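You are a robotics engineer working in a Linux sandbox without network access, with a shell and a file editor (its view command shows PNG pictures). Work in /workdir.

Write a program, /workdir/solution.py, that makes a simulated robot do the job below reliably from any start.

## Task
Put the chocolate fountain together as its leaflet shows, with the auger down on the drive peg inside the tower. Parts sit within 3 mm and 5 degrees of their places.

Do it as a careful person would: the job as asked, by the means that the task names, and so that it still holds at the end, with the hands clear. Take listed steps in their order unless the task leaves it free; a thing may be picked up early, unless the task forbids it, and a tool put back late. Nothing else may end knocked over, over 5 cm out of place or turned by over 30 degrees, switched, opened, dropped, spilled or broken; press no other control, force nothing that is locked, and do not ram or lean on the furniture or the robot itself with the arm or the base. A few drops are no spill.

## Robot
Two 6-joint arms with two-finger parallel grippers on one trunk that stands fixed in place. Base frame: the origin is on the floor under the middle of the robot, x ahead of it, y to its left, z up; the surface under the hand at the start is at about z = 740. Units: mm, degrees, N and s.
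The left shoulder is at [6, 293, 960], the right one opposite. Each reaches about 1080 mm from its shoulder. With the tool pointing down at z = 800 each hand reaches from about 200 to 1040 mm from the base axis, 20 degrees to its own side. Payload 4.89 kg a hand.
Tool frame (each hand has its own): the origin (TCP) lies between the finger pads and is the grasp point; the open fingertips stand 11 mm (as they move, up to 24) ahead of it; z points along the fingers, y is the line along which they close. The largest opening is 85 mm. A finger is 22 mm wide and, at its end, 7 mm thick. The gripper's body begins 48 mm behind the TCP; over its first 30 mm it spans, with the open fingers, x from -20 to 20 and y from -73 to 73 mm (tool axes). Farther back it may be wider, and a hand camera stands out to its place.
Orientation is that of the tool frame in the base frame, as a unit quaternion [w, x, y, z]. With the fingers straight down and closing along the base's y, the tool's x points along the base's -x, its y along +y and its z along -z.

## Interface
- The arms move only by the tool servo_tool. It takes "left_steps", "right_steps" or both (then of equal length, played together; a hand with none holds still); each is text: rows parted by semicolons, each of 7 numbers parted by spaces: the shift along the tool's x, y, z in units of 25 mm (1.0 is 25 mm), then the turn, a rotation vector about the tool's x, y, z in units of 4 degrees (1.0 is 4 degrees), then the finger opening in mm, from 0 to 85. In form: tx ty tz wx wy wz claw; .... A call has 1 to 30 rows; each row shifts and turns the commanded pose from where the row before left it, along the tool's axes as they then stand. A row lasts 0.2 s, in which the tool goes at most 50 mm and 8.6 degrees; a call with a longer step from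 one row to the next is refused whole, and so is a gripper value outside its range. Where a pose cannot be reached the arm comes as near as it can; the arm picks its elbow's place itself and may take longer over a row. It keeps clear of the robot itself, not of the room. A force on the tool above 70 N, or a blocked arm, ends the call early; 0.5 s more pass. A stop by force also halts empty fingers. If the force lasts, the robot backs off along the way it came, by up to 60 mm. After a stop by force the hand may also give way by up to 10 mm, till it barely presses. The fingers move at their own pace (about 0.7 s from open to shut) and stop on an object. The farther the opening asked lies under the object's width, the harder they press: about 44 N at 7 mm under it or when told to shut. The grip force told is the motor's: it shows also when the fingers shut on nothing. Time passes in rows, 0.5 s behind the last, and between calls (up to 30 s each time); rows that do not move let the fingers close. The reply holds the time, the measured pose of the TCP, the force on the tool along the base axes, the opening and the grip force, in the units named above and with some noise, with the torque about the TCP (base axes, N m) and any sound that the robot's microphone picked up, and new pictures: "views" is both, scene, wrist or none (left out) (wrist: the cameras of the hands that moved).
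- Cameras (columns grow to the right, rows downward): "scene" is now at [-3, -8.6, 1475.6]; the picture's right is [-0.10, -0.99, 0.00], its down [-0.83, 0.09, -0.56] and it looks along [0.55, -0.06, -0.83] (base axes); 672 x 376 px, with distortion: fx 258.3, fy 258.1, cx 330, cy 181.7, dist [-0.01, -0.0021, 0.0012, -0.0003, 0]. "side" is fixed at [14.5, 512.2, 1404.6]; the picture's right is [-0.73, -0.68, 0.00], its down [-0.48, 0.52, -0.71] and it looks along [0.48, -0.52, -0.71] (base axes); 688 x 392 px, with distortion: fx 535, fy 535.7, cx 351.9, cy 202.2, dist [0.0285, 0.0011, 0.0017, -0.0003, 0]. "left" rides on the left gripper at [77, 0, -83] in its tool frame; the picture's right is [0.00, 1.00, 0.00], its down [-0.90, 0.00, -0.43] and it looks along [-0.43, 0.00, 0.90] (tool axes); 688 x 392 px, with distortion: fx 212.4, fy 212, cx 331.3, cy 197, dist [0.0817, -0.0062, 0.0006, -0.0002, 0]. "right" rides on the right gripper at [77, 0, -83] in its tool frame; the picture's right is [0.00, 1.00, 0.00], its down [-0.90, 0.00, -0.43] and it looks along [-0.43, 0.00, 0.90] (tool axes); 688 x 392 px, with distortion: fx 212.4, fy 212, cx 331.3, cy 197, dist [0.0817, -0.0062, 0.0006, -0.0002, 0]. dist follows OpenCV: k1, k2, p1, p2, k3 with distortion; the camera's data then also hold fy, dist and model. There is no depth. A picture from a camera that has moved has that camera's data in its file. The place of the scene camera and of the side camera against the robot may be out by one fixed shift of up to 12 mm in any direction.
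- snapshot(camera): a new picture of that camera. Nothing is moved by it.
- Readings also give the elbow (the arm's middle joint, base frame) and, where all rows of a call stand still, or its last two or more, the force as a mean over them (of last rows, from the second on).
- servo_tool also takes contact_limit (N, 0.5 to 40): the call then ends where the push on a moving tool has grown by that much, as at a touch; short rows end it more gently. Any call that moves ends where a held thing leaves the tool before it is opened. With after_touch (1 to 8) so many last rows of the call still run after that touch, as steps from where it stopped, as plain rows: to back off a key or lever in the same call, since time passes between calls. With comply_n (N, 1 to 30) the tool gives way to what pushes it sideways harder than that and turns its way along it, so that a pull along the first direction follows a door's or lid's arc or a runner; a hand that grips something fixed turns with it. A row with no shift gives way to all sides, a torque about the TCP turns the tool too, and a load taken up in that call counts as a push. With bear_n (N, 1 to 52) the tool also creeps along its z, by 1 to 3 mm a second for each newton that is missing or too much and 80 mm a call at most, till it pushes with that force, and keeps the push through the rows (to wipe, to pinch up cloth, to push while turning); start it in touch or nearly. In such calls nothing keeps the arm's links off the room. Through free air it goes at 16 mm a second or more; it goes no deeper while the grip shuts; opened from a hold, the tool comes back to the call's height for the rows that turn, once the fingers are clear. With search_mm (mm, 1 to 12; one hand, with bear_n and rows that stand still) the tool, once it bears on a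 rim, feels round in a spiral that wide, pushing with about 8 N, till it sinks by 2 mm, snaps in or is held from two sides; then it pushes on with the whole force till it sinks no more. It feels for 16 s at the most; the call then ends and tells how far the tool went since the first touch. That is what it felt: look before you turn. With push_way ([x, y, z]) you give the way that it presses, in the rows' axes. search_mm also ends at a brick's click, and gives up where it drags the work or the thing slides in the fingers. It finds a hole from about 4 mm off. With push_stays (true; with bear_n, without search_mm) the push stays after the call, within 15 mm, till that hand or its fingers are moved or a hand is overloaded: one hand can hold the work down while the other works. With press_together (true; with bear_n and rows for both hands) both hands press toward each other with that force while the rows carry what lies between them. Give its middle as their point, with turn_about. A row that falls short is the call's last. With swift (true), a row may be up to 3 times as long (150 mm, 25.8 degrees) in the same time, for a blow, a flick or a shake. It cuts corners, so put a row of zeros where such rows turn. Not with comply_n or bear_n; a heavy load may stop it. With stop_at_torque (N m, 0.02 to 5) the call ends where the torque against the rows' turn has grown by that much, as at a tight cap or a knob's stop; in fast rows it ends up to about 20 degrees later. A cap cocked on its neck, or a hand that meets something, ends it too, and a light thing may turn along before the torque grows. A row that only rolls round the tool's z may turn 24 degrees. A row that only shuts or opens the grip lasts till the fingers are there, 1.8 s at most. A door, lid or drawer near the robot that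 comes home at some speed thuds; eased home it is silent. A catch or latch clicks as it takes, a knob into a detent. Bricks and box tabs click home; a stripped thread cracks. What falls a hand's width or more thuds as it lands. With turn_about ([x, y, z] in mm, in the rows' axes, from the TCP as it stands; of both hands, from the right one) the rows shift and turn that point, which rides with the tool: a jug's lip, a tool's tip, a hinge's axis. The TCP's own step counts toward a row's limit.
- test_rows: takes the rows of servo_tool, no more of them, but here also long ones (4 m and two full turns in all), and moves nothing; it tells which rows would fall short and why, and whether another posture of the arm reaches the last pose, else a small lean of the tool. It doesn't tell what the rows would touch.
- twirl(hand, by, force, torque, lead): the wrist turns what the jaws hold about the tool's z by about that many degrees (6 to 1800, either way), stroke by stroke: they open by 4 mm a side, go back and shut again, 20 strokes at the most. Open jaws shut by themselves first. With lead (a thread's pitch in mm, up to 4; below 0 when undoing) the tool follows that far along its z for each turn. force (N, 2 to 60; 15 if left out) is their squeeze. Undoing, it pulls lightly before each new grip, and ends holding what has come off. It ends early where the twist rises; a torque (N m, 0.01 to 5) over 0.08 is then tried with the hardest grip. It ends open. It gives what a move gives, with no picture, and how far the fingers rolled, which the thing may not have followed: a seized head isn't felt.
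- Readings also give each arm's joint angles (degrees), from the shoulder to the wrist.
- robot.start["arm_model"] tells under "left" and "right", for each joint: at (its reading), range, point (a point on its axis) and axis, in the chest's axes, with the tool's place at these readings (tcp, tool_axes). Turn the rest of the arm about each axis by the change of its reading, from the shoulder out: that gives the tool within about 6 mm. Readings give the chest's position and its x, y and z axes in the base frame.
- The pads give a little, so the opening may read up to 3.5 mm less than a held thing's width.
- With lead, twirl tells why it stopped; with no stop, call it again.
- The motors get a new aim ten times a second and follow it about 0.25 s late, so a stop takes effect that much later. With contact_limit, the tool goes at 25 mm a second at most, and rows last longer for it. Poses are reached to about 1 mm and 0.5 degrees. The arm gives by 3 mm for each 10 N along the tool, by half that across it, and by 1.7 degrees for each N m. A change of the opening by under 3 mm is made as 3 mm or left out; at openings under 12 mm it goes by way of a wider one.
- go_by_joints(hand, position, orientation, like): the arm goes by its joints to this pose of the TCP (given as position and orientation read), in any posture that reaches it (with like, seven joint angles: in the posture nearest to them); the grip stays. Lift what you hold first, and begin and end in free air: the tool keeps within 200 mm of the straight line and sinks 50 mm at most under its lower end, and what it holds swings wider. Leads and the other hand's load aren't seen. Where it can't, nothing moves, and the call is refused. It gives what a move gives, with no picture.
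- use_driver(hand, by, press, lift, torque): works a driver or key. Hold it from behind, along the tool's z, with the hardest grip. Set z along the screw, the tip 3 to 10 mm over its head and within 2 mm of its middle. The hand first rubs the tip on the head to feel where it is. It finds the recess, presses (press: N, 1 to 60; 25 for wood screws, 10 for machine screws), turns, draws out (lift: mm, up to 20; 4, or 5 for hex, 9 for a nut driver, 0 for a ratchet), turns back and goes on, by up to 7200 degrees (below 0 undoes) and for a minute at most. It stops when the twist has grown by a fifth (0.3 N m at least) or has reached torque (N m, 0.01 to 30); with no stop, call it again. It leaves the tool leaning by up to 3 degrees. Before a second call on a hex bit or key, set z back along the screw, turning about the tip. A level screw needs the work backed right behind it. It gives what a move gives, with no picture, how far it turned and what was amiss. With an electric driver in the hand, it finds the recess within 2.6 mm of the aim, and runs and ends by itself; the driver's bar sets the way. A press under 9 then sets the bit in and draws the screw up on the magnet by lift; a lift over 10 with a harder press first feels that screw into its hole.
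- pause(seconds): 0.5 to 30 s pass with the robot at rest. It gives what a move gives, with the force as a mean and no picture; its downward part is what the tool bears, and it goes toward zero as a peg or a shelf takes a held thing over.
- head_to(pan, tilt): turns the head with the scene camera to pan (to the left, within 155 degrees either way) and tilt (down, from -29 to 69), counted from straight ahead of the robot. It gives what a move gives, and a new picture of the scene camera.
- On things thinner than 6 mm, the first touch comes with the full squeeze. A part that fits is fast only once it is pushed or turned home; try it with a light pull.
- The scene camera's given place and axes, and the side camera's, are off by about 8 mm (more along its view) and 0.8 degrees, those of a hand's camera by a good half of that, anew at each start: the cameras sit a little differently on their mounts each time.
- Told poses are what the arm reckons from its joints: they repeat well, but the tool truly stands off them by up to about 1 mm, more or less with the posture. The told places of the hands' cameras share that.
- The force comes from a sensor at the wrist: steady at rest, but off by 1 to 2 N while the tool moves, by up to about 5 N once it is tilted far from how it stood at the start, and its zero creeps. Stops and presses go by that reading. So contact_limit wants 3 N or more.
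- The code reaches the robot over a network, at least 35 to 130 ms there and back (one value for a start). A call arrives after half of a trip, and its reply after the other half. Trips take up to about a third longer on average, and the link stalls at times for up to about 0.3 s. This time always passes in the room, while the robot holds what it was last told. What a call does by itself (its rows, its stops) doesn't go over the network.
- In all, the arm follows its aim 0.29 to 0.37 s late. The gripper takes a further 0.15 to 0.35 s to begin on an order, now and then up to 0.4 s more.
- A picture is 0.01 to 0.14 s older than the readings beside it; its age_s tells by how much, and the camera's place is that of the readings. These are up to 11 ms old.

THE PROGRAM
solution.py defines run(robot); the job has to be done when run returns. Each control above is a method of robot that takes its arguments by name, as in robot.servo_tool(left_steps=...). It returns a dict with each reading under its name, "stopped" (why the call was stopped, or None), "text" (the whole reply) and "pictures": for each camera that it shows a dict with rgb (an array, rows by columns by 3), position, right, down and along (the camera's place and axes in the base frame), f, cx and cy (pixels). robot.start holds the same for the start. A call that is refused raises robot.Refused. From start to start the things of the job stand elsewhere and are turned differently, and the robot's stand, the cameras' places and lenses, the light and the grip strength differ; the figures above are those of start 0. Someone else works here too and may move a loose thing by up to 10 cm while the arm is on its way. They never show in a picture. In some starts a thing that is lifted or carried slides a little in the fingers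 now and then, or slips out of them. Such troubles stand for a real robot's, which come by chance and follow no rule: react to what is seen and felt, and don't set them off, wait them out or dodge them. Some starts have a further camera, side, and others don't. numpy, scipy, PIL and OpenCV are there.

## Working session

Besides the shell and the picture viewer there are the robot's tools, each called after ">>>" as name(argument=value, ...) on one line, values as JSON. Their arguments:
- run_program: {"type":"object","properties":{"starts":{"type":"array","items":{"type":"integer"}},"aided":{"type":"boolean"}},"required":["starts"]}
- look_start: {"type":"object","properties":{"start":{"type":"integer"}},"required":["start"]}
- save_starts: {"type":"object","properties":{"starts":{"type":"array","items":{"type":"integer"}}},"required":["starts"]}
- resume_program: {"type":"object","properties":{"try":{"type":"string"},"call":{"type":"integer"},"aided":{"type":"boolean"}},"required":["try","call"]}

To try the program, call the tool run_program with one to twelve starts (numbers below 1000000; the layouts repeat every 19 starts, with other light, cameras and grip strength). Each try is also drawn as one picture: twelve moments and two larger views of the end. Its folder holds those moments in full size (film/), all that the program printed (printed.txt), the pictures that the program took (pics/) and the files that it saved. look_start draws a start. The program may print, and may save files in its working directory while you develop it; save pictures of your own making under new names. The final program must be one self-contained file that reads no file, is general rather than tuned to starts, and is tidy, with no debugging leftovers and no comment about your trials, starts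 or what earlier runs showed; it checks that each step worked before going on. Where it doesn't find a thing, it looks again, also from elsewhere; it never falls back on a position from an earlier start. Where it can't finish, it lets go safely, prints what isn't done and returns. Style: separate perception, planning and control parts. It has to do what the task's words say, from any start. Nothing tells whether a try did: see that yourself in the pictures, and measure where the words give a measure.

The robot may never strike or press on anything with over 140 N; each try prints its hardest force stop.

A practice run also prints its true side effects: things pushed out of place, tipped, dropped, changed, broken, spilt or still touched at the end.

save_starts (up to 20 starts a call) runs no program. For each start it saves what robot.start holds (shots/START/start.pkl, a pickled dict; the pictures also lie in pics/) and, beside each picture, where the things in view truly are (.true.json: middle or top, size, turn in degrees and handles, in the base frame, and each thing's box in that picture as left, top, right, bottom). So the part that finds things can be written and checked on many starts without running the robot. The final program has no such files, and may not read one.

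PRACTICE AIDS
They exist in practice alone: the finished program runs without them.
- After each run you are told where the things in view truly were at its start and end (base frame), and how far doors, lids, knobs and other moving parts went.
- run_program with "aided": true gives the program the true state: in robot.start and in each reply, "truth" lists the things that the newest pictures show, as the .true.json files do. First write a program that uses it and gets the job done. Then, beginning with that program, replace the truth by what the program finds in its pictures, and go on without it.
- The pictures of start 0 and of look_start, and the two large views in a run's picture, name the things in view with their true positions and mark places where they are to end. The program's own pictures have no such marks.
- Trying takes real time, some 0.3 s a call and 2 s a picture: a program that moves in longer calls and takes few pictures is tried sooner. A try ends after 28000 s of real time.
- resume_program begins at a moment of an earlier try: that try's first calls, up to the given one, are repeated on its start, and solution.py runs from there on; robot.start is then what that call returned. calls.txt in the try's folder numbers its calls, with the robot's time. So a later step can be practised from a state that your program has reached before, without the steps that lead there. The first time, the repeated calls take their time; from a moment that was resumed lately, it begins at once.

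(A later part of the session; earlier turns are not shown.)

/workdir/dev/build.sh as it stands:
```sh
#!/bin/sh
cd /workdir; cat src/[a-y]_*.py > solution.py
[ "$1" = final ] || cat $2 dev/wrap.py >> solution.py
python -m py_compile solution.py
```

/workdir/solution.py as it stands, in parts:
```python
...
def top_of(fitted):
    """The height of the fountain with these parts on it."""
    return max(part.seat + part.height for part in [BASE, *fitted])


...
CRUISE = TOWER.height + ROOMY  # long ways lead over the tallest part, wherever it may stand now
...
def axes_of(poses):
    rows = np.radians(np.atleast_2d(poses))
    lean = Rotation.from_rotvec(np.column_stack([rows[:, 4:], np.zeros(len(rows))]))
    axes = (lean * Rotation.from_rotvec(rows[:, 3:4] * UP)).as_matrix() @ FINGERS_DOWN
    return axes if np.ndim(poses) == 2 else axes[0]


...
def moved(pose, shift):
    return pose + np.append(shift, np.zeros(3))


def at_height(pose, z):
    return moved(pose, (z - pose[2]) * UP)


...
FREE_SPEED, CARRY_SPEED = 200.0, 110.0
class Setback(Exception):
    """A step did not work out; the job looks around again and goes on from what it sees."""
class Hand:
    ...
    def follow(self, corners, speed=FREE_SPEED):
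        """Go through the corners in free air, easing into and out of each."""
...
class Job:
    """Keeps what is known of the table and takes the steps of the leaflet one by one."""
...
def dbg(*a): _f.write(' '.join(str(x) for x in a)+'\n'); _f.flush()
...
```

```bash
cd /workdir; cat dev/wrap.py dev/load.py dev/cases.py /tmp/t5.py dev/drop.py dev/d.sh dev/ev.sh; ls runs | tr '\n' ' '
```

```text
# ---- development logging (never part of the final program)
import pickle as _pk, time as _time, traceback as _tb
_f=open('dbg.txt','w'); _log=[]
np.set_printoptions(suppress=True,linewidth=250,precision=2)
def dbg(*a): _f.write(' '.join(str(x) for x in a)+'\n'); _f.flush()
_print=print
def print(*a): _print(*a); dbg('PRINT',*a)
def said(r): return [l for l in r['text'].split('\n') if l and not l.startswith(('t:','left_','right_','chest','head','left joints','right joints'))]
class _Spy:
    def __init__(s,r): s.r=r; s.start=r.start; s.Refused=r.Refused; s.n=0; s.state=dict(r.start); s.keep(r.start,'start')
    def keep(s,rep,tag):
        for c,p in (rep.get('pictures') or {}).items():
            _log.append(dict(tag=tag,cam=c,pic=p,state={k:v for k,v in s.state.items() if k not in('pictures','arm_model')}))
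    def __getattr__(s,name):
        def call(**kw):
            rep=getattr(s.r,name)(**kw); s.n+=1
            if name=='test_rows': dbg(s.n,name,rep.get('text')); return rep
            s.state.update(rep); fr=_tb.extract_stack()[:-1]; tag='/'.join(x.name for x in fr[-5:] if x.name not in('play','stand_still','run','call','<module>','_run','<listcomp>'))
            s.keep(rep,'%d %s'%(s.n,tag))
            if name=='snapshot': dbg('    pic #%d'%(len(_log)-1))
            h='left' if 'left_steps' in kw or kw.get('camera')=='left' else 'right'
            o={k:v for k,v in kw.items() if not k.endswith('_steps')}
            if name!='snapshot' and not tag.endswith('shoot'): dbg(s.n,'t',rep.get('t'),tag,h[0],o or '',rep.get(h+'_position'),'w',rep.get(h+'_grip_width'),'F',rep.get(h+'_wrist_force'),rep.get(h+'_wrist_torque') if o and 'camera' not in o else '',('#%d'%(len(_log)-1)) if rep.get('pictures') else '',(rep.get('stopped') or '')[:60],said(rep) if o and 'camera' not in o and 'contact_limit' not in o else '')
            return rep
        return call
def _show(x):
    if isinstance(x,(tuple,list)): return '('+','.join(_show(y) for y in x[:6])+')'
    if isinstance(x,Part): return x.name
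    if isinstance(x,(float,np.floating)): return '%.2f'%x
    if isinstance(x,np.ndarray): return str(x) if x.size<8 else 'arr'
    if isinstance(x,(int,bool,str)) or x is None: return str(x)
    return '.'
def _trace(name):
    g=globals(); f=g.get(name)
    if f is None: return
    def w(*a,**k):
        r=f(*a,**k); dbg('   ',name,_show([x for x in a if isinstance(x,(Part,np.ndarray))][:2]),'->',_show(r)); return r
    g[name]=w
for _n in('measure_standing','calibrate_mount','table_edges','find_standing','find_base'): _trace(_n)
def _dump(s):
    _pk.dump(dict(base=s.base,front=s.front,wall=s.wall,clutter=np.array(s.clutter.data),fixtures=s.fixtures,loose={p.name:tuple(q) for p,q in s.loose.items()},fitted=[p.name for p in s.fitted],readings={k:v for k,v in s.hands[0].readings.items() if k!='pictures'},mounts=[(h.mount,h.offset) for h in s.hands]),open('state%d.pkl'%len(_log),'wb'))
def _true(s,part):
    for l in _log[::-1][:3]:
        for t in l['state'].get('truth',[]):
            if part.name.split()[0] in t['name']: return np.array(t['centre']),t['tilt']
def _method(name):
    f=getattr(Job,name)
    def w(s,*a,**k):
        t0=_time.process_time()
        if name in('search','stand_up'): _dump(s)
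        if name=='shift': p=a[1]; dbg('SHIFT',a[0].name,p.hand.side,'grip',p.grip.pose,'w',p.grip.width,'out',p.way[0][:3]-p.grip.pose[:3],'top',p.way[:,2].max().round(),'end',p.end,'tilt %.0f -> %.0f'%(s.loose[a[0]].tilt,p.goal.tilt))
        r=f(s,*a,**k)
        if name=='survey':
            dbg('STATE',s.base,s.front,s.wall,{p.name:(q.middle(p),round(q.tilt)) for p,q in s.loose.items()}); _dump(s)
        elif name=='look_for': dbg('LOOK',a[0].name,a[1],'-> %.3f'%r[0],r[1] and (r[1].middle(a[0]),round(r[1].tilt)),'true',_true(s,a[0]),'cpu %.0f'%(_time.process_time()-t0))
        elif name=='grip_options': dbg('OPTIONS',a[0].name,a[2],len(r),'cpu %.0f'%(_time.process_time()-t0))
        elif name=='feel_seated': dbg('RESULT',name,a[1].name,r)
        return r
    setattr(Job,name,w)
for _n in('survey','feel_seated','search','look_for','shift','grip_options','stand_up'): _method(_n)
_run=run
def run(robot):
    try: _run(_Spy(robot))
    except Exception: dbg(_tb.format_exc()); raise
    finally: _pk.dump(_log,open('log.pkl','wb'))
import glob,pickle,sys,time,os
sys.path.insert(0,'/workdir/dev')
exec(''.join(open(f).read() for f in sorted(glob.glob('/workdir/src/[a-y]_*.py'))))
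from mont import mont
np.set_printoptions(suppress=True,linewidth=200,precision=2)
NAMES={'base':'chocolate fountain base','auger':'white auger','tower':'fountain tower','large tier':'large fountain tier','small tier':'small fountain tier','crown':'fountain crown'}
def mkview(l,mount=np.zeros(6),offset=np.zeros(3)):
    c=l['cam']
    if c in('left','right'): return View(l['pic'],min(85,l['state'][c+'_grip_width']),mount,offset)
    return View(l['pic'])
def truth(l):
    return {k:t for t in l['state'].get('truth',[]) for k,n in NAMES.items() if n==t['name']}
def loadlog(d): return pickle.load(open(d+'/log.pkl','rb'))
PARTS={p.name:p for p in LEAFLET_ORDER}
def mkjob(run,start,k=0):
    st=pickle.load(open(sorted(glob.glob('/workdir/runs/%s/state*'%run),key=lambda f:int(f.split('state')[-1][:-4]))[k],'rb'))
    class R: pass
    r=R(); r.start=pickle.load(open('/workdir/shots/%d/start.pkl'%(start%19),'rb')); r.start.update(st['readings'])
    j=Job(r); j.base=st['base']; j.front=st['front']; j.wall=st['wall']; j.clutter=cKDTree(st['clutter']); j.fixtures=st.get('fixtures')
    j.loose={PARTS[n]:Placement(*q) for n,q in st['loose'].items()}; j.fitted=[PARTS[n] for n in st['fitted']]
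    for h,(m,o) in zip(j.hands,st['mounts']): h.mount=m; h.offset=o
    return j
exec(open('/workdir/dev/load.py').read())
def case(run):
    d='/workdir/runs/'+run; log=loadlog(d)
    st=pickle.load(open(sorted(glob.glob(d+'/state*'),key=lambda f:int(f.split('state')[-1][:-4]))[-1],'rb'))
    part=PARTS[[l for l in open(d+'/dbg.txt') if l.startswith('DROP')][-1][5:].split(' d=')[0]]
    F=list(LEAFLET_ORDER[:LEAFLET_ORDER.index(part)])
    mk=lambda l:mkview(l,*st['mounts'][l['cam']=='right'])
    V={k:[mk(l) for l in log if t in l['tag']][-10:] for k,t in dict(old='_jrun/shoot',wide='sweep',base='ring_base',part='ring_part').items()}
    T={}
    for l in log[-19:]: T.update(truth(l))
    known={p:Placement(st['base']+p.seat*UP) for p in [BASE]+F}
    for p in LEAFLET_ORDER[LEAFLET_ORDER.index(part)+1:]:
        if p.name in T and T[p.name]['tilt']<2: known[p]=Placement(np.array([*T[p.name]['centre'][:2],st['base'][2]]))
    return st,F,known,part,V,T.get(part.name)
def draw(view,part,pl,half=95,S=260,extra=None):
    mid=pl.middle(part)
    z=unit(mid-view.place); x=unit(np.cross(view.axes[:,1],z)); y=np.cross(z,x); D=np.linalg.norm(mid-view.place)
    g=(np.arange(S)-S/2)*2*half/S; px=view.project(mid+g[None,:,None]*x+g[:,None,None]*y).astype(np.float32)
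    im=cv2.remap(view.layers['gray'] if extra is None else extra,px,None,cv2.INTER_CUBIC); im=cv2.cvtColor(np.uint8(np.clip(im*130,0,255)),cv2.COLOR_GRAY2BGR)
    P,_=visible_edges(part,(view.place-pl.foot)@pl.axes,2.5); q=pl.carry(P)-view.place
    for a in (np.stack([q@x,q@y],1)/(q@z)[:,None]*D*S/2/half+S/2): cv2.circle(im,tuple(map(int,np.round(a))),0,(0,0,255),-1)
    return im
def report(tag,part,res,t,extra=''):
    C=np.array(t['centre']) if t else np.zeros(3); s=np.array([r[0] for r in res]); m=np.array([r[1].middle(part) for r in res]); tilt=np.array([r[1].tilt for r in res])
    err=np.linalg.norm(m-C,axis=1); good=(err<7)&(abs(tilt-(t['tilt'] if t else 0))<12)
    print('%-22s %-10s %s best %.3f'%(tag,part.name,'ok ' if good[0] else 'BAD',s[0]),(m[0]-C).round(1),'%.0f/%s'%(tilt[0],t and t['tilt']),'good %.3f bad %.3f far %.3f'%(s[good].max(initial=0),s[~good].max(initial=0),s[err>30].max(initial=0)),extra,flush=True)
exec(open('/workdir/dev/cases.py').read())
def prep(a):
    run,kind=a.split(':'); run=run.replace('_','_start'); st,F,known,part,V,t=case(run); base=st['base']
    f='/tmp/pl_%s.pkl'%run
    if not os.path.exists(f):
        E=[EdgeView(v,known) for v in V[kind]]; C=np.array(t['centre']); R=all_ways()
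        pickle.dump(tuple(find_anyhow(E,part,np.tile(C,(len(R)*4,1)),np.tile(R,(4,1,1)),2)[0][1]),open(f,'wb'))
    pl=Placement(*pickle.load(open(f,'rb')))
    class R: pass
    r=R(); r.start=pickle.load(open('/workdir/shots/%s/start.pkl'%run.split('start')[1],'rb')); r.start.update({k:v for k,v in loadlog('/workdir/runs/'+run)[-1]['state'].items()})
    j=Job(r); j.base=base; j.front=st['front']; j.wall=st['wall']; j.fitted=F; j.loose={p:q for p,q in known.items() if p not in [BASE]+F}; j.loose[part]=pl
    for h,side in zip(j.hands,(1,-1)):
        h.readings[h.side+'_position']=[520,base[1]+side*450,1080]; h.readings[h.side+'_orientation']=[0,0,1,0]
    j.set_clutter(map_clutter(V['wide'],base,base[2],st['front'],st['wall']))
    return j,part,t
if __name__=='__main__':
  for a in sys.argv[1:]:
    j,part,t=prep(a); print(a,part.name,'tilt %.0f/%d'%(j.loose[part].tilt,t['tilt']),j.loose[part].middle(part)-j.base,'take',bool(j.plan_take(part)))
    for _ in range(3):
        t0=time.time(); plan=next(j.plan_shifts(part,part.righting),None); ok=bool(plan)
        if not plan: plan=next((p for p in islice(j.plan_shifts(part,[part.lying]),12) if j.grip_options(part,p.goal,part.righting)),None)
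        if not plan: print('    NO PLAN %.0f s'%(time.time()-t0)); break
        p=plan; gap=j.planner(p.hand,p.grip.width+SIDE_PLAY,part).gaps(way_in(p.grip.pose)).min()
        print('    ',p.hand.side,'w',p.grip.width,'gap %.1f'%gap,'lean %.0f->%.0f'%(lean_of(p.grip.pose),lean_of(p.end)),'out',p.way[0][:3]-p.grip.pose[:3],'top',p.way[:,2].max().round(),'rows',len(p.way),'to',p.end[:3]-j.base,'tilt %.0f'%p.goal.tilt,'%.0f s'%(time.time()-t0),flush=True)
        j.loose[part]=p.goal
        if ok: break

# ---- experiment: drop one kind of part on purpose near the fountain until it is not found any more
import os as _os, random as _rd
_rd.seed(_os.urandom(8))
_victim=_rd.choice(VICTIMS)
class _End(Exception): pass
_bo=Job.bring_over
_drops=[0]; _last=[None]
def _bring(s):
    hand,part,(held,_),_=s.load
    if part.name!=_victim: return _bo(s)
    if _drops[0]>=5: raise _End()
    _drops[0]+=1; _last[0]=s.base+80*UP
    hover=max(e.seat+e.height for e in [BASE]+s.fitted)+32
    z=s.table+max(hover,CRUISE)+held[2]
    p=at_height(hand.pose,z); hand.follow([p],CARRY_SPEED)
    way=(s.base-p[:3])*[1,1,0]; L=np.linalg.norm(way); way/=L
    d=_rd.uniform(0,94+part.radius)
    n=max(int((L-d)/22),3)
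    poses=np.array([moved(p,way*min(L,(L-d)*k/n)) for k in range(n+3)])
    axes=axes_of(p); sh=np.diff(poses[:,:3],axis=0)@axes/25
    rows=['%.4f %.4f %.4f 0 0 0 %d'%(*v,0 if k<n-2 else min(85,part.grip_width+25)) for k,v in enumerate(sh)]
    hand.readings.update(s.robot.servo_tool(**{hand.side+'_steps':'; '.join(rows)}))
    hand.holding=False; hand.order=min(85,part.grip_width+25)
    s.robot.pause(seconds=3)
    r=s.robot.snapshot(camera='scene')
    dbg('DROP',part.name,'d=%.0f'%d,[((np.array(t['centre'])-s.base).round(),t['tilt']) for t in r.get('truth',[]) if part.name.split()[0] in t['name']])
    for t in r.get('truth',[]):
        if part.name.split()[0] in t['name']: _last[0]=t['centre']
    raise Setback('dropped on purpose')
Job.bring_over=_bring
_sv=Job.survey
def _survey(s,shift):
    _sv(s,shift)
    if _drops[0] and (s.to_do[0] not in s.loose or _drops[0]>=5):
        raise _End()
Job.survey=_survey
_jr=Job.run
def _jrun(s):
    try: _jr(s)
    except _End:
        dbg('ENDCALL',s.robot.n)
        part=s.to_do[0]
        def ring_base(): s.look_round(s.base+80*UP,250)
        def ring_part(): s.look_round(np.array(_last[0]),170)
        ring_base(); ring_part()
Job.run=_jrun
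#!/bin/sh
grep -v 'sweep/\|calibrate/\|pic #\|park/\|table_edges' /workdir/runs/$1/dbg.txt | sed 's/fit\///; s/go_to_first/gtf/; s/{.contact_limit.: /{cl /' | cut -c1-${2:-175}
#!/bin/sh
# events of a run: what led to each setback
grep -v 'pic #\|measure_st\|find_st\|table_edges\|STATE\|sweep/\|calibrate' /workdir/runs/$1/dbg.txt | sed 's/fit\///; s/go_to_first/gtf/; s/{.contact_limit.: /{cl /; s/stopped in row/@/' | awk -v n=${2:-2} '/PRINT Setback/{ if ($0!=last) {for(i=n;i>0;i--) print b[(NR-i)%20]; print}; last=$0 } {b[NR%20]=$0; if ($0 ~ /clasp/) last=""}' | cut -c1-${3:-170}
002_start1 003_start0 004_start0 005_start0 006_start1 006_start2 006_start3 006_start4 006_start5 006_start6 007_start13 007_start15 007_start16 008_start0 008_start1 009_start0 009_start1 010_start0 010_start1 010_start13 010_start15 010_start5 011_start13 011_start15 011_start5 012_start15 012_start5 013_start100 013_start101 013_start102 013_start103 013_start104 013_start105 013_start106 013_start107 013_start108 013_start109 013_start110 013_start111 014_start0 014_start1 014_start11 014_start12 014_start14 014_start16 014_start17 014_start2 014_start3 014_start4 014_start7 014_start8 015_start105 015_start108 015_start110 016_start0 016_start1 016_start10 016_start11 016_start12 016_start14 016_start2 016_start3 016_start4 016_start7 016_start8 016_start9 
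```

```bash
cd /workdir; grep -n -A14 'def look_round' src/f_job.py; export OMP_NUM_THREADS=1 OPENBLAS_NUM_THREADS=1; (timeout 550 python /tmp/t5.py 016_{1,4,2,9,10,11,14}:part 016_0:wide > /tmp/o1 2>&1 &  timeout 550 python /tmp/t5.py 014_{0,1,12,14,17,2,3,7,8}:old > /tmp/o2 2>&1; wait); cat /tmp/o1 /tmp/o2
```

```text
202:    def look_round(self, target, nearest):
203-        """Views of a place from all round it, each from as near as there is room for."""
204-        hand, views = self.hand_near(target), []
205-        for yaw in hand.arm.bearing(target) + np.array([-135, -45, 45, 135]):
206-            looks = product(range(nearest, 340, 30), (28, 14), (0, -20, 20))
207-            if self.go_to_first(hand, [looking_at(target, distance, yaw + extra, pitch, above=15)
208-                                       for distance, pitch, extra in looks]):
209-                views.append(hand.view())
210-        self.park(hand)
211-        return views
212-
213-    def look_for(self, part, place):
214-        """The best match for the part, in any pose, near this place: its score and placement."""
215-        on_fountain = apart(place, self.base) < 20
216-        views = [EdgeView(view, self.known(without=part))
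016_1:part auger tilt 0/0 [ 42.55  15.77 136.34] take False
     right w 14 gap 40.0 lean 20->20 out [14.71  5.34 31.3 ] top 1019.0 rows 25 to [ 186.72 -181.82  138.39] tilt 0 3 s
016_4:part auger tilt 0/0 [ 30.84  29.96 131.91] take False
     right w 14 gap 40.0 lean 20->20 out [10.62 11.5  31.3 ] top 1014.0 rows 31 to [ 206.67 -252.45  138.39] tilt 0 3 s
016_2:part auger tilt 89/89 [ 8.5   2.75 88.83] take False
     right w 26.1 gap 17.6 lean 1->0 out [ 0.  0. 35.] top 936.0 rows 30 to [  16.15 -321.67   46.56] tilt 90 4 s
     right w 14 gap 15.6 lean 25->65 out [ 0.  0. 35.] top 903.0 rows 27 to [  -2.55 -330.87  132.15] tilt 0 1 s
016_9:part auger tilt 91/91 [-4.85  8.36 88.73] take False
     left w 20 gap 7.2 lean 4->5 out [ 0.  0. 35.] top 968.0 rows 38 to [175.14  -7.68  29.35] tilt 90 7 s
     left w 14 gap 11.2 lean 29->65 out [ 0.  0. 35.] top 904.0 rows 32 to [159.39  39.26 134.68] tilt 0 1 s
016_10:part crown tilt 2/0 [ 13.73 -86.99 109.19] take False
     right w 54.5 gap 15.8 lean 2->0 out [  4.   -24.42  24.75] top 893.0 rows 13 to [  33.73 -206.99   32.89] tilt 0 4 s
016_11:part crown tilt 57/56 [-23.13 -70.31 113.48] take False
     right w 54.5 gap 19.8 lean 2->55 out [ -4.94 -14.85  31.3 ] top 902.0 rows 22 to [   3.89 -206.26   33.42] tilt 0 3 s
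016_14:part small tier tilt 179/180 [ -10.79 -193.56   19.45] take False
     right w 5.0 gap 11.4 lean 60->70 out [ -2.61 -15.43  31.3 ] top 845.0 rows 37 to [   5.35 -231.58   53.23] tilt 50 1 s
016_0:wide crown tilt 179/180 [170.07 -56.85  11.  ] take False
     right w 44 gap 22.5 lean 61->42 out [ 0.  0. 35.] top 808.0 rows 41 to [ 131.84 -147.37   30.31] tilt 78 2 s
     right w 54.5 gap 18.9 lean 16->40 out [ 0.  0. 35.] top 814.0 rows 17 to [ 150.09 -136.84   41.75] tilt 30 1 s
014_0:old tower tilt 78/76 [ 62.33  -0.3  109.06] take False
     right w 37.5 gap 19.5 lean 19->65 out [ 0.  0. 35.] top 952.0 rows 30 to [  92.49 -205.98  123.49] tilt 0 2 s
014_1:old large tier tilt 62/61 [-25.21 116.53  65.96] take False
     left w 52.5 gap 40.0 lean 42->20 out [-5.28 24.18 24.75] top 848.0 rows 20 to [ -5.22 233.01  52.82] tilt 0 2 s
014_12:old auger tilt 1/0 [ 38.04 -24.97 135.36] take False
     right w 14 gap 40.0 lean 19->20 out [13.73 -7.52 31.3 ] top 1018.0 rows 18 to [ 162.21 -102.57  138.39] tilt 0 3 s
014_14:old small tier tilt 177/180 [   5.73 -148.06   19.7 ] take False
     right w 5.0 gap 17.5 lean 58->70 out [ 0.  0. 35.] top 864.0 rows 43 to [   1.86 -206.07   53.19] tilt 50 1 s
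014_17:old large tier tilt 177/180 [-37.68 286.95  17.99] take False
     left w 5.0 gap 35.8 lean 56->70 out [ 0.  0. 35.] top 853.0 rows 36 to [-100.    283.83   69.3 ] tilt 50 1 s
014_2:old auger tilt 90/90 [-170.07  166.86   18.1 ] take False
     left w 14 gap 18.0 lean 25->65 out [ 0.  0. 35.] top 943.0 rows 34 to [109.92 314.1  132.15] tilt 0 1 s
014_3:old large tier tilt 178/180 [-77.11 166.13  22.15] take False
     left w 5.0 gap 35.8 lean 61->70 out [ 0.  0. 35.] top 879.0 rows 40 to [-139.41  262.99   69.32] tilt 50 1 s
014_7:old crown tilt 55/55 [ 64.81 -32.29 115.9 ] take False
     left w 54.5 gap 20.7 lean 15->40 out [ 22.14 -11.05  24.75] top 898.0 rows 24 to [ 119.3  -175.48   35.31] tilt 0 2 s
014_8:old small tier tilt 66/66 [ 30.54 -48.04 118.39] take False
     right w 46 gap 16.8 lean 46->20 out [  8.69 -13.02  31.3 ] top 946.0 rows 26 to [  87.17 -186.09   47.36] tilt 0 2 s
```

```bash
cd /workdir; cat > dev/drop.py <<'E'

# ---- experiment: drop one kind of part on purpose near the fountain, then let the job recover
import os as _os, random as _rd
_rd.seed(_os.urandom(8))
_victim=_rd.choice(VICTIMS)
_bo=Job.bring_over
_drops=[0]
class _End(Exception): pass
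def _bring(s):
    hand,part,(held,_),_=s.load
    if part.name!=_victim or _drops[0]>=DROPS: return _bo(s)
    _drops[0]+=1
    hover=top_of(s.fitted)+32
    z=s.table+max(hover,CRUISE)+held[2]
    p=at_height(hand.pose,z); hand.follow([p],CARRY_SPEED)
    way=(s.base-p[:3])*[1,1,0]; L=np.linalg.norm(way); way/=L
    d=_rd.uniform(0,94+part.radius)
    n=max(int((L-d)/22),3)
    poses=np.array([moved(p,way*min(L,(L-d)*k/n)) for k in range(n+3)])
    axes=axes_of(p); sh=np.diff(poses[:,:3],axis=0)@axes/25
    rows=['%.4f %.4f %.4f 0 0 0 %d'%(*v,0 if k<n-2 else min(85,part.grip_width+25)) for k,v in enumerate(sh)]
    hand.readings.update(s.robot.servo_tool(**{hand.side+'_steps':'; '.join(rows)}))
    hand.holding=0.0; hand.order=min(85,part.grip_width+25)
    s.robot.pause(seconds=3)
    r=s.robot.snapshot(camera='scene')
    dbg('DROP',part.name,'d=%.0f'%d,[((np.array(t['centre'])-s.base).round(),t['tilt']) for t in r.get('truth',[]) if part.name.split()[0] in t['name']])
    raise Setback('dropped on purpose')
Job.bring_over=_bring
_fit=Job.fit
def _jfit(s,part,setbacks):
    if _victim in [p.name for p in s.fitted]: raise _End()
    _fit(s,part,setbacks)
Job.fit=_jfit
_jr=Job.run
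def _jrun(s):
    try: _jr(s)
    except _End: dbg('RECOVERED')
Job.run=_jrun
E
dev/build.sh; wc -l solution.py
```

```text
1824 solution.py
```

>>> run_program(starts=[4,5,6,13,15,18], aided=true)

```text
start 4: the program ran to its end; ended at 704 s after 325 calls; force stops 0; side effects: none; picture: runs/017_start4/film.png
truly, at the start (base frame, mm): chocolate fountain base middle [669.0, -51.0, 787.0], turned -87.0 degrees; white auger middle [843.0, 111.0, 807.0], turned 129.0 degrees; fountain tower middle [822.0, -56.0, 808.0], turned 170.0 degrees; large fountain tier middle [599.0, 237.0, 761.0], turned 174.0 degrees; small fountain tier middle [593.0, -286.0, 758.0], turned -175.0 degrees; fountain crown middle [745.0, -249.0, 754.0], turned -44.0 degrees; brass thumb nut middle [635.0, 370.0, 756.0], turned 90.0 degrees; piston rod middle [725.0, 430.0, 838.0], turned -90.0 degrees; drying peg middle [755.0, 120.0, 754.0], turned -90.0 degrees; coil spring middle [725.0, 370.0, 765.0], turned -90.0 degrees; brass thumb nut middle [635.0, 430.0, 756.0], turned 90.0 degrees; white parts board middle [680.0, 400.0, 765.0], turned -90.0 degrees
truly, at the end (base frame, mm): chocolate fountain base middle [669.0, -51.0, 787.0], turned -87.0 degrees; white auger middle [669.0, -51.0, 875.0], turned 36.0 degrees; fountain tower middle [669.0, -50.0, 876.0], turned 155.0 degrees; large fountain tier middle [669.0, -50.0, 861.0], turned 121.0 degrees; small fountain tier middle [669.0, -50.0, 904.0], turned -160.0 degrees; fountain crown middle [669.0, -50.0, 946.0], turned -32.0 degrees; piston rod middle [725.0, 430.0, 838.0], turned -90.0 degrees; brass thumb nut middle [635.0, 430.0, 756.0], turned 90.0 degrees; glaze depositor middle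 [655.0, 610.0, 842.0], turned -90.0 degrees; brass thumb nut middle [635.0, 370.0, 756.0], turned 90.0 degrees; white parts board middle [680.0, 400.0, 765.0], turned -90.0 degrees; coil spring middle [725.0, 370.0, 765.0], turned -90.0 degrees
Setback: the part slipped out of the fingers.
Setback: the part slipped out of the fingers.
The fountain is put together.

start 5: the simulator could not run this start; take another

start 6: the program ran to its end; ended at 398 s after 191 calls; force stops 0; side effects: none; picture: runs/017_start6/film.png
truly, at the start (base frame, mm): chocolate fountain base middle [441.0, 19.0, 787.0], turned -87.0 degrees; white auger middle [624.0, 68.0, 817.0], turned -135.0 degrees; fountain tower middle [529.0, -244.0, 808.0], turned 74.0 degrees; large fountain tier middle [409.0, 221.0, 761.0], turned -171.0 degrees; small fountain tier middle [400.0, -152.0, 758.0], turned 91.0 degrees; fountain crown middle [621.0, -127.0, 754.0], turned 74.0 degrees; drying peg middle [609.0, 42.0, 754.0], turned -94.0 degrees; fountain leaflet middle [828.0, 45.0, 873.0], turned -86.0 degrees; coil spring middle [525.0, 420.0, 765.0], turned -90.0 degrees; piston rod middle [525.0, 480.0, 838.0], turned -90.0 degrees; brass thumb nut middle [435.0, 420.0, 756.0], turned 90.0 degrees; white parts board middle [480.0, 450.0, 765.0], turned -90.0 degrees; brass thumb nut middle [435.0, 480.0, 756.0], turned 90.0 degrees
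truly, at the end (base frame, mm): chocolate fountain base middle [441.0, 19.0, 787.0], turned -87.0 degrees; white auger middle [441.0, 19.0, 875.0], turned -144.0 degrees; fountain tower middle [441.0, 19.0, 876.0], turned 118.0 degrees; large fountain tier middle [441.0, 19.0, 861.0], turned 175.0 degrees; small fountain tier middle [441.0, 19.0, 904.0], turned 91.0 degrees; fountain crown middle [441.0, 19.0, 946.0], turned 88.0 degrees; piston rod middle [525.0, 480.0, 838.0], turned -90.0 degrees; glaze depositor middle [455.0, 660.0, 842.0], turned -90.0 degrees; brass thumb nut middle [435.0, 480.0, 756.0], turned 90.0 degrees; coil spring middle [525.0, 420.0, 765.0], turned -90.0 degrees; white parts board middle [480.0, 450.0, 765.0], turned -90.0 degrees; brass thumb nut middle [435.0, 420.0, 756.0], turned 90.0 degrees; depositor leaflet middle [814.0, 660.0, 873.0], turned -90.0 degrees
The fountain is put together.

start 13: the program ran to its end; ended at 1475 s after 692 calls; force stops 0; side effects: none; picture: runs/017_start13/film.png
truly, at the start (base frame, mm): chocolate fountain base middle [546.0, -165.0, 787.0], turned 98.0 degrees; white auger middle [503.0, 125.0, 754.0], turned -123.0 degrees; fountain tower middle [387.0, -109.0, 808.0], turned 26.0 degrees; large fountain tier middle [432.0, 60.0, 761.0], turned -44.0 degrees; small fountain tier middle [479.0, -441.0, 758.0], turned -82.0 degrees; fountain crown middle [541.0, -330.0, 754.0], turned -166.0 degrees; drying peg middle [646.0, 98.0, 754.0], turned -100.0 degrees
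truly, at the end (base frame, mm): chocolate fountain base middle [546.0, -165.0, 787.0], turned 98.0 degrees; white auger middle [546.0, -165.0, 875.0], turned 107.0 degrees; fountain tower middle [546.0, -165.0, 876.0], turned 11.0 degrees; large fountain tier middle [546.0, -166.0, 861.0], turned -56.0 degrees; small fountain tier middle [546.0, -165.0, 904.0], turned -47.0 degrees; fountain crown middle [546.0, -165.0, 946.0], turned 150.0 degrees; piston rod middle [575.0, 380.0, 838.0], turned -90.0 degrees; coil spring middle [575.0, 320.0, 765.0], turned -90.0 degrees; brass thumb nut middle [485.0, 380.0, 756.0], turned 90.0 degrees; brass thumb nut middle [485.0, 320.0, 756.0], turned 90.0 degrees; white parts board middle [530.0, 350.0, 765.0], turned -90.0 degrees; glaze depositor middle [505.0, 560.0, 842.0], turned -90.0 degrees; drying peg middle [646.0, 98.0, 754.0], turned -100.0 degrees
Setback: the auger is not on its seat.
Setback: the part slipped out of the fingers.
Setback: the small tier is not where it was seen.
Setback: the part slipped out of the fingers.
Setback: stopped in row 2 (right hand): the held thing left the tool; the commanded pose is now the measured one.
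Setback: the part slipped out of the fingers.
Setback: the part slipped out of the fingers.
The fountain is put together.

start 15: the program ran to its end; ended at 604 s after 245 calls; force stops 0; side effects: none; picture: runs/017_start15/film.png
truly, at the start (base frame, mm): chocolate fountain base middle [586.0, -61.0, 787.0], turned -176.0 degrees; white auger middle [614.0, 36.0, 754.0], turned -118.0 degrees; fountain tower middle [606.0, -215.0, 808.0], turned -68.0 degrees; large fountain tier middle [371.0, 100.0, 761.0], turned 151.0 degrees; small fountain tier middle [451.0, -259.0, 758.0], turned 79.0 degrees; fountain crown middle [581.0, -347.0, 754.0], turned -3.0 degrees; drying peg middle [522.0, 127.0, 754.0], turned -76.0 degrees; fountain leaflet middle [838.0, -22.0, 873.0], turned -84.0 degrees; piston rod middle [525.0, 430.0, 838.0], turned -90.0 degrees; coil spring middle [525.0, 370.0, 765.0], turned -90.0 degrees; brass thumb nut middle [435.0, 370.0, 756.0], turned 90.0 degrees
truly, at the end (base frame, mm): chocolate fountain base middle [586.0, -61.0, 787.0], turned -176.0 degrees; white auger middle [586.0, -61.0, 875.0], turned 66.0 degrees; fountain tower middle [587.0, -61.0, 876.0], turned -108.0 degrees; large fountain tier middle [586.0, -61.0, 861.0], turned 152.0 degrees; small fountain tier middle [587.0, -62.0, 904.0], turned 109.0 degrees; fountain crown middle [587.0, -61.0, 946.0], turned 13.0 degrees; piston rod middle [525.0, 430.0, 838.0], turned -90.0 degrees; glaze depositor middle [455.0, 610.0, 842.0], turned -90.0 degrees; coil spring middle [525.0, 370.0, 765.0], turned -90.0 degrees; brass thumb nut middle [435.0, 430.0, 756.0], turned 90.0 degrees; white parts board middle [480.0, 400.0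, 765.0], turned -90.0 degrees; brass thumb nut middle [435.0, 370.0, 756.0], turned 90.0 degrees; depositor leaflet middle [814.0, 610.0, 873.0], turned -90.0 degrees
The fountain is put together.

start 18: the program ran to its end; ended at 367 s after 190 calls; force stops 0; side effects: none; picture: runs/017_start18/film.png
truly, at the start (base frame, mm): chocolate fountain base middle [465.0, -30.0, 787.0], turned 172.0 degrees; white auger middle [661.0, -16.0, 807.0], turned 164.0 degrees; fountain tower middle [642.0, 65.0, 808.0], turned 13.0 degrees; large fountain tier middle [453.0, 252.0, 761.0], turned 28.0 degrees; small fountain tier middle [449.0, -268.0, 758.0], turned 23.0 degrees; fountain crown middle [558.0, -232.0, 754.0], turned -179.0 degrees; drying peg middle [605.0, 170.0, 754.0], turned -90.0 degrees; piston rod middle [575.0, 480.0, 838.0], turned -90.0 degrees; coil spring middle [575.0, 420.0, 765.0], turned -90.0 degrees; brass thumb nut middle [485.0, 420.0, 756.0], turned 90.0 degrees; white parts board middle [530.0, 450.0, 765.0], turned -90.0 degrees
truly, at the end (base frame, mm): chocolate fountain base middle [465.0, -30.0, 787.0], turned 172.0 degrees; white auger middle [465.0, -30.0, 875.0], turned 119.0 degrees; fountain tower middle [465.0, -30.0, 876.0], turned -2.0 degrees; large fountain tier middle [465.0, -30.0, 861.0], turned -2.0 degrees; small fountain tier middle [465.0, -30.0, 904.0], turned 53.0 degrees; fountain crown middle [465.0, -31.0, 946.0], turned -146.0 degrees; piston rod middle [575.0, 480.0, 838.0], turned -90.0 degrees; glaze depositor middle [505.0, 660.0, 842.0], turned -90.0 degrees; brass thumb nut middle [485.0, 480.0, 756.0], turned 90.0 degrees; coil spring middle [575.0, 420.0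, 765.0], turned -90.0 degrees; brass thumb nut middle [485.0, 420.0, 756.0], turned 90.0 degrees; white parts board middle [530.0, 450.0, 765.0], turned -90.0 degrees
The fountain is put together.
```

```bash
cd /workdir; ls runs/017_start5 2>&1 | head; for s in 4 13 15; do echo == $s; grep 'SHIFT\|LOOK\|OPTIONS\|RESULT\|PRINT\|clasp' runs/017_start$s/dbg.txt | cut -c1-230; done
```

```text
dbg.txt
pics
printed.txt
solution.py
state26.pkl
== 4
81 t 128.8 clasp/clasp/grip l  [843.7, 112.8, 876.7] w 13.6 F [-0.4, -0.5, 0.7]    
PRINT Setback: the part slipped out of the fingers.
LOOK auger [843.52 110.29 804.72] -> 0.123 (array([843.19, 110.99, 806.61]), 1) true (array([842., 110., 807.]), 0) cpu 4
140 t 239.3 clasp/clasp/grip l  [844.3, 112.2, 876.2] w 13.6 F [-0.9, -0.2, 0.5]    
RESULT feel_seated auger True
164 t 295.5 clasp/clasp/grip r  [821.9, -54.8, 865.1] w 38.1 F [0.2, -0.1, 0.4]    
RESULT feel_seated tower True
189 t 353.2 clasp/clasp/grip l  [600.1, 238.3, 788.5] w 52.1 F [-1.2, -0.2, 0.8]    
PRINT Setback: the part slipped out of the fingers.
LOOK large tier [599.62 239.57 758.07] -> 0.102 (array([597.76, 239.5 , 761.79]), 1) true (array([597., 239., 761.]), 0) cpu 4
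RESULT feel_seated tower True
258 t 500.2 clasp/clasp/grip l  [599.1, 239.3, 788.4] w 52.1 F [-0.4, 0.8, 2.1]    
RESULT feel_seated large tier True
281 t 557.3 clasp/clasp/grip r  [592.6, -285.3, 783.6] w 45.9 F [0.6, 1.4, 3.8]    
RESULT feel_seated small tier True
305 t 613.9 clasp/clasp/grip r  [744.1, -248.7, 765.5] w 53.6 F [-0.7, 0.1, 0.9]    
RESULT feel_seated crown True
PRINT The fountain is put together.
== 13
LOOK auger [502.79 125.95 752.41] -> 0.142 (array([501.15, 125.79, 755.4 ]), 90) true (array([503., 125., 754.]), 90) cpu 90
OPTIONS auger (0,) 59 cpu 1
SHIFT auger left grip [444.23 162.52 767.34 -32.83 -18.79 -29.12] w 14 out [ 0.  0. 35.] top 904.0 end [546.92 175.8  873.89 -60.02  47.64  27.49] tilt 90 -> 0
91 t 185.5 clasp/clasp/grip l  [444.1, 161.7, 767.4] w 13.9 F [-1.0, 1.2, 2.2]    
107 t 222.9 clasp/clasp/grip l  [540.3, 188.1, 875.5] w 13.9 F [-0.2, 0.2, 0.6]    
RESULT feel_seated auger False
PRINT Setback: the auger is not on its seat.
LOOK auger [ 545.28 -163.9   819.07] -> 0.109 (array([ 549.28, -181.  ,  883.55]), 15) true (array([ 550., -181.,  882.]), 15) cpu 8
OPTIONS auger (0,) 851 cpu 3
SHIFT auger right grip [ 548.67 -200.03  952.52   10.16   18.46  -16.54] w 14 out [ 0.  0. 35.] top 1028.0 end [ 684.47 -321.    877.46    0.03    0.01  -20.  ] tilt 15 -> 0
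173 t 371.2 clasp/clasp/grip r  [550.2, -200.9, 953.3] w 13.9 F [-0.1, 0.0, 0.3]    
189 t 404.9 clasp/clasp/grip r  [691.3, -320.3, 876.1] w 13.9 F [0.3, 0.4, 0.0]    
RESULT feel_seated auger True
214 t 460.6 clasp/clasp/grip r  [387.7, -108.3, 864.1] w 38.0 F [0.6, 0.1, 0.3]    
RESULT feel_seated tower True
238 t 516.7 clasp/clasp/grip l  [431.8, 60.3, 788.4] w 51.5 F [0.1, 0.0, 1.5]    
PRINT Setback: the part slipped out of the fingers.
LOOK large tier [439.83  59.25 758.07] -> 0.109 (array([439.07,  60.28, 761.93]), 1) true (array([440.,  59., 761.]), 0) cpu 5
RESULT feel_seated tower True
307 t 664.7 clasp/clasp/grip l  [439.5, 58.9, 788.5] w 51.5 F [-0.1, 0.1, 0.5]    
RESULT feel_seated large tier True
PRINT Setback: the small tier is not where it was seen.
LOOK small tier [ 541.74 -439.4   755.59] -> 0.111 (array([ 540.7 , -440.41,  758.74]), 1) true (array([ 542., -441.,  758.]), 0) cpu 4
RESULT feel_seated large tier True
393 t 851.3 clasp/clasp/grip r  [542.6, -440.8, 783.2] w 46.5 F [0.1, 1.1, 2.0]    
PRINT Setback: the part slipped out of the fingers.
LOOK small tier [ 535.32 -456.11  754.73] -> 0.106 (array([ 534.54, -456.36,  758.63]), 1) true (array([ 535., -457.,  758.]), 0) cpu 4
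PRINT Setback: stopped in row 2 (right hand): the held thing left the tool; the commanded pose is now the measured one.
LOOK small tier [ 536.14 -456.25  754.57] -> 0.108 (array([ 535.  , -456.18,  758.37]), 0) true (array([ 535., -457.,  758.]), 0) cpu 4
RESULT feel_seated large tier True
516 t 1106.2 clasp/clasp/grip r  [536.0, -456.0, 783.1] w 46.5 F [-0.3, 0.5, 0.2]    
PRINT Setback: the part slipped out of the fingers.
LOOK small tier [ 534.48 -457.4   753.72] -> 0.111 (array([ 533.54, -456.83,  758.57]), 1) true (array([ 534., -457.,  758.]), 0) cpu 4
RESULT feel_seated large tier True
585 t 1247.0 clasp/clasp/grip r  [535.7, -456.6, 783.2] w 45.9 F [-0.6, 0.4, -0.8]    
RESULT feel_seated small tier True
607 t 1299.0 clasp/clasp/grip r  [542.3, -329.3, 766.3] w 53.5 F [-0.5, 1.1, 2.7]    
PRINT Setback: the part slipped out of the fingers.
LOOK crown [ 559.71 -338.84  751.06] -> 0.155 (array([ 558.47, -339.13,  754.63]), 1) true (array([ 559., -340.,  754.]), 0) cpu 4
RESULT feel_seated small tier True
677 t 1441.5 clasp/clasp/grip r  [560.5, -339.1, 765.1] w 53.5 F [-0.4, 0.6, -0.1]    
RESULT feel_seated crown True
PRINT The fountain is put together.
== 15
LOOK auger [585.91 -60.63 819.79] -> 0.123 (array([614.83,  35.02, 756.72]), 91) true (array([614.,  36., 754.]), 90) cpu 79
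OPTIONS auger (0,) 0 cpu 1
OPTIONS auger [90.0] 20 cpu 1
OPTIONS auger (0,) 0 cpu 1
OPTIONS auger (0,) 0 cpu 1
OPTIONS auger (0,) 2 cpu 1
SHIFT auger left grip [628.2   45.46 783.49 -98.06 -25.86  15.25] w 26.1 out [ 5.8  14.54 31.3 ] top 817.0 end [ 637.93  249.63  786.36 -130.      0.01   -0.01] tilt 91 -> 90
90 t 206.5 clasp/clasp/grip l  [628.8, 45.3, 783.3] w 26.4 F [-0.2, 0.4, 0.4]    
LOOK auger [634.83 255.02 755.29] -> 0.145 (array([632.4 , 253.6 , 755.59]), 90) true (array([632., 254., 754.]), 90) cpu 3
OPTIONS auger (0,) 2 cpu 1
SHIFT auger left grip [662.12 192.54 772.89 -56.76  29.1    0.56] w 14 out [ 0.  0. 35.] top 904.0 end [632.41 235.41 874.47  90.01  65.     0.01] tilt 90 -> 0
115 t 278.7 clasp/clasp/grip l  [661.5, 192.0, 772.8] w 13.9 F [-0.7, 0.0, -0.3]    
132 t 320.5 clasp/clasp/grip l  [632.5, 254.7, 877.6] w 13.9 F [0.2, 0.0, 1.1]    
RESULT feel_seated auger True
155 t 374.7 clasp/clasp/grip r  [606.0, -216.4, 863.7] w 37.6 F [-0.6, 0.6, 0.4]    
RESULT feel_seated tower True
181 t 452.6 clasp/clasp/grip l  [370.6, 99.9, 788.6] w 52.4 F [0.1, 0.1, -0.4]    
RESULT feel_seated large tier True
205 t 510.6 clasp/clasp/grip r  [450.7, -260.7, 784.1] w 45.6 F [-0.2, 1.1, 0.4]    
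RESULT feel_seated small tier True
228 t 565.2 clasp/clasp/grip r  [581.6, -348.3, 765.4] w 55.3 F [-0.5, 1.1, 0.3]    
RESULT feel_seated crown True
PRINT The fountain is put together.
```

```bash
cd /workdir; tail -5 runs/017_start5/dbg.txt | cut -c1-250; cat runs/017_start5/printed.txt; ls -la --time-style=full-iso runs/017_start5 runs/017_start13 runs/017_start4| cut -c1-120; free -m; nproc; sed -n '/^91 t/,/Setback/p' runs/017_start13/dbg.txt | grep -v 'pic #\|park' | cut -c1-210
```

```text
    find_standing (tower) -> (0.75,[ 691.84 -193.61  739.09])
    find_standing (crown) -> (0.85,[ 695.84 -341.61  739.09])
    find_standing (auger) -> (0.36,[901.84 286.39 739.09])
73 t 134.5 look_for/look_round/go_to_first/follow l  [656.2, 195.1, 923.8] w 85.2 F [-0.1, 0.4, 0.3]    
74 t 136.0 look_for/look_round/go_to_first/follow l  [656.2, 195.2, 847.0] w 85.2 F [0.6, 0.0, 0.4]    
runs/017_start13:
total 208420
drwxr-xr-x  4 agent agent      4096 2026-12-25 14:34:30.973787249 +0000 .
drwxr-xr-x 74 agent agent      4096 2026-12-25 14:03:26.965719121 +0000 ..
-rw-r--r--  1 agent agent     15650 1970-01-01 00:00:00.000000000 +0000 calls.txt
-rw-r--r--  1 agent agent     54204 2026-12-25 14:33:56.969786007 +0000 dbg.txt
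drwxr-xr-x  2 agent agent      4096 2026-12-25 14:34:30.921787248 +0000 film
-rw-r--r--  1 agent agent   1431606 1970-01-01 00:00:00.000000000 +0000 film.png
-rw-r--r--  1 agent agent 126665903 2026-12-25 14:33:57.025786009 +0000 log.pkl
drwxr-xr-x  2 agent agent     12288 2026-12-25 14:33:39.957785385 +0000 pics
-rw-r--r--  1 agent agent       417 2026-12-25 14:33:56.969786007 +0000 printed.txt
-rw-r--r--  1 agent agent     91389 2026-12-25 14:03:05.870395324 +0000 solution.py
-rw-r--r--  1 agent agent   5447058 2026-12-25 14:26:52.789770503 +0000 state100.pkl
-rw-r--r--  1 agent agent   5440729 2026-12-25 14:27:27.333842844 +0000 state104.pkl
-rw-r--r--  1 agent agent   5654931 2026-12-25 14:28:25.886640374 +0000 state114.pkl
-rw-r--r--  1 agent agent   5648484 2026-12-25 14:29:02.890733839 +0000 state118.pkl
-rw-r--r--  1 agent agent   5656587 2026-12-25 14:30:11.345361018 +0000 state130.pkl
-rw-r--r--  1 agent agent   5650402 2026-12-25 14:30:44.505300752 +0000 state134.pkl
-rw-r--r--  1 agent agent   5803029 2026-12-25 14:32:33.362004274 +0000 state149.pkl
-rw-r--r--  1 agent agent   5802419 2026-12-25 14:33:04.933893102 +0000 state153.pkl
-rw-r--r--  1 agent agent   2739359 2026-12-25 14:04:55.813722369 +0000 state26.pkl
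-rw-r--r--  1 agent agent   2738247 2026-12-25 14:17:02.195715815 +0000 state30.pkl
-rw-r--r--  1 agent agent   5634231 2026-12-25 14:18:54.253753013 +0000 state43.pkl
-rw-r--r--  1 agent agent   5634382 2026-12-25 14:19:37.694329127 +0000 state47.pkl
-rw-r--r--  1 agent agent   5814748 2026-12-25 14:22:31.804045909 +0000 state65.pkl
-rw-r--r--  1 agent agent   5802266 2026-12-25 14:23:11.477762414 +0000 state69.pkl
-rw-r--r--  1 agent agent   5810928 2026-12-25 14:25:01.436188720 +0000 state84.pkl
-rw-r--r--  1 agent agent   5804430 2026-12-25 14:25:35.141767665 +0000 state88.pkl

runs/017_start4:
total 84736
drwxr-xr-x  4 agent agent     4096 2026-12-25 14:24:36.369765517 +0000 .
drwxr-xr-x 74 agent agent     4096 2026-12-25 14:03:26.965719121 +0000 ..
-rw-r--r--  1 agent agent     7153 1970-01-01 00:00:00.000000000 +0000 calls.txt
-rw-r--r--  1 agent agent    26547 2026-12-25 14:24:17.097764813 +0000 dbg.txt
drwxr-xr-x  2 agent agent     4096 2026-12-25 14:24:36.265765513 +0000 film
-rw-r--r--  1 agent agent  1485886 1970-01-01 00:00:00.000000000 +0000 film.png
-rw-r--r--  1 agent agent 59240306 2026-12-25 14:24:17.129764814 +0000 log.pkl
drwxr-xr-x  2 agent agent     4096 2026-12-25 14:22:38.845761222 +0000 pics
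-rw-r--r--  1 agent agent      122 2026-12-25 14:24:17.097764813 +0000 printed.txt
-rw-r--r--  1 agent agent    91389 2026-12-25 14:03:07.850077876 +0000 solution.py
-rw-r--r--  1 agent agent  2768896 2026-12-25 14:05:03.016023322 +0000 state26.pkl
-rw-r--r--  1 agent agent  5693935 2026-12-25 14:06:06.794374830 +0000 state38.pkl
-rw-r--r--  1 agent agent  5692888 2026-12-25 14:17:09.461127152 +0000 state42.pkl
-rw-r--r--  1 agent agent  5867363 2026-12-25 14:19:48.098477327 +0000 state60.pkl
-rw-r--r--  1 agent agent  5854402 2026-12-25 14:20:27.260484503 +0000 state64.pkl

runs/017_start5:
total 3000
drwxr-xr-x  4 agent agent    4096 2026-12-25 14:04:57.293722423 +0000 .
drwxr-xr-x 74 agent agent    4096 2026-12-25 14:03:26.965719121 +0000 ..
drwxr-xr-x  2 agent agent    4096 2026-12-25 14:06:34.517725976 +0000 .link
-rw-r--r--  1 agent agent    4192 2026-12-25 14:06:36.213726038 +0000 dbg.txt
drwxr-xr-x  2 agent agent    4096 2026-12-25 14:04:27.695153807 +0000 pics
-rw-r--r--  1 agent agent       0 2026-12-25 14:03:08.340095827 +0000 printed.txt
-rw-r--r--  1 agent agent   91389 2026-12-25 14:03:07.995234498 +0000 solution.py
-rw-r--r--  1 agent agent 2952563 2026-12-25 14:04:57.296446073 +0000 state26.pkl
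               total        used        free      shared  buff/cache   available
Mem:            3984         342        3240          13         629        3642
Swap:              0           0           0
2
91 t 185.5 clasp/clasp/grip l  [444.1, 161.7, 767.4] w 13.9 F [-1.0, 1.2, 2.2]    
92 t 187.8 w/shift/draw_out/feel l {'contact_limit': 14} [444.8, 162.3, 802.5] w 13.9 F [-1.0, 1.1, 0.8] [-0.05, -0.03, -0.07]   
93 t 194.1 w/stand_up/w/shift l  [546.8, 175.2, 884.9] w 13.9 F [-1.6, 0.4, -2.9]    
94 t 196.1 stand_up/w/shift/feel l {'contact_limit': 3} [546.8, 175.2, 875.7] w 13.9 F [-1.5, 0.5, -1.8] [0.14, -0.03, -0.07]  stopped in row 5 (left hand): the force on the tool changed  
95 t 198.2 shift/let_go/grip l  [546.8, 175.2, 875.7] w 28.7 F [-1.8, 0.0, -2.5]    
99 t 211.0 take/look_down/go_to_first/follow l  [614.2, 166.5, 929.3] w 43.9 F [0.0, 0.4, 0.6]    
    measure_standing (auger,[541.15 185.79 739.07]) -> ([541.21 188.07 739.08],0.98)
102 t 214.5 fit/take/go/follow l  [541.9, 188.6, 929.7] w 43.9 F [-0.2, 0.4, 0.5]    
103 t 215.8 fit/take/approach/feel l {'contact_limit': 5.0} [541.4, 187.5, 928.8] w 43.9 F [0.2, 0.2, 0.6] [0.0, 0.02, -0.01]   
    measure_standing (auger,[541.21 188.07 739.07]) -> ([540.83 188.21 735.56],0.86)
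106 t 220.7 fit/take/approach/feel l {'contact_limit': 5.0} [540.2, 188.1, 875.4] w 43.9 F [-0.2, 0.2, 0.9] [0.0, -0.02, 0.01]   
107 t 222.9 clasp/clasp/grip l  [540.3, 188.1, 875.5] w 13.9 F [-0.2, 0.2, 0.6]    
108 t 225.5 fit/take/draw_out/feel l {'contact_limit': 14} [539.7, 188.3, 910.7] w 13.9 F [-0.1, 0.3, -0.5] [-0.03, 0.0, -0.03]   
109 t 232.5 fit/bring_over/go/follow l  [544.8, -163.1, 1002.1] w 13.9 F [0.1, 0.4, 0.8]    
    measure_standing (bowl,[ 545.28 -163.9   739.07]) -> ([ 545.23 -164.14  739.91],1.00)
112 t 237.7 fit/lower/feel l {'contact_limit': 5.0} [545.3, -162.8, 950.4] w 13.5 F [0.0, 0.1, 1.0] [-0.07, -0.07, 0.02]  stopped in row 13 (left hand): the force on the tool changed 
113 t 239.6 fit/let_go/grip l  [545.2, -162.9, 950.4] w 35.6 F [0.1, 0.4, 0.9]    
114 t 241.4 fit/w/feel_seated/follow l  [545.1, -162.9, 999.9] w 35.6 F [0.3, 0.4, 0.1]    
115 t 243.3 w/feel_seated/grip l  [545.2, -162.9, 999.8] w 0.0 F [0.1, 0.5, -0.1]    
116 t 244.8 fit/w/feel_seated/settle l  [545.7, -164.2, 999.8] w 0.0 F [0.0, 0.3, 0.0]    
117 t 246.7 fit/w/feel_seated/feel l {'contact_limit': 4} [545.1, -164.1, 981.0] w 0.0 F [0.3, 0.4, 0.4] [-0.06, 0.04, 0.02]   
118 t 249.9 fit/w/feel_seated/feel l {'contact_limit': 4} [544.8, -164.0, 958.4] w 0.0 F [-0.1, 0.2, 0.6] [-0.02, 0.0, 0.0]   
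119 t 251.4 fit/w/feel_seated/follow l  [545.5, -163.9, 973.4] w 0.0 F [0.3, 0.4, 0.4]    
RESULT feel_seated auger False
PRINT Setback: the auger is not on its seat.
```

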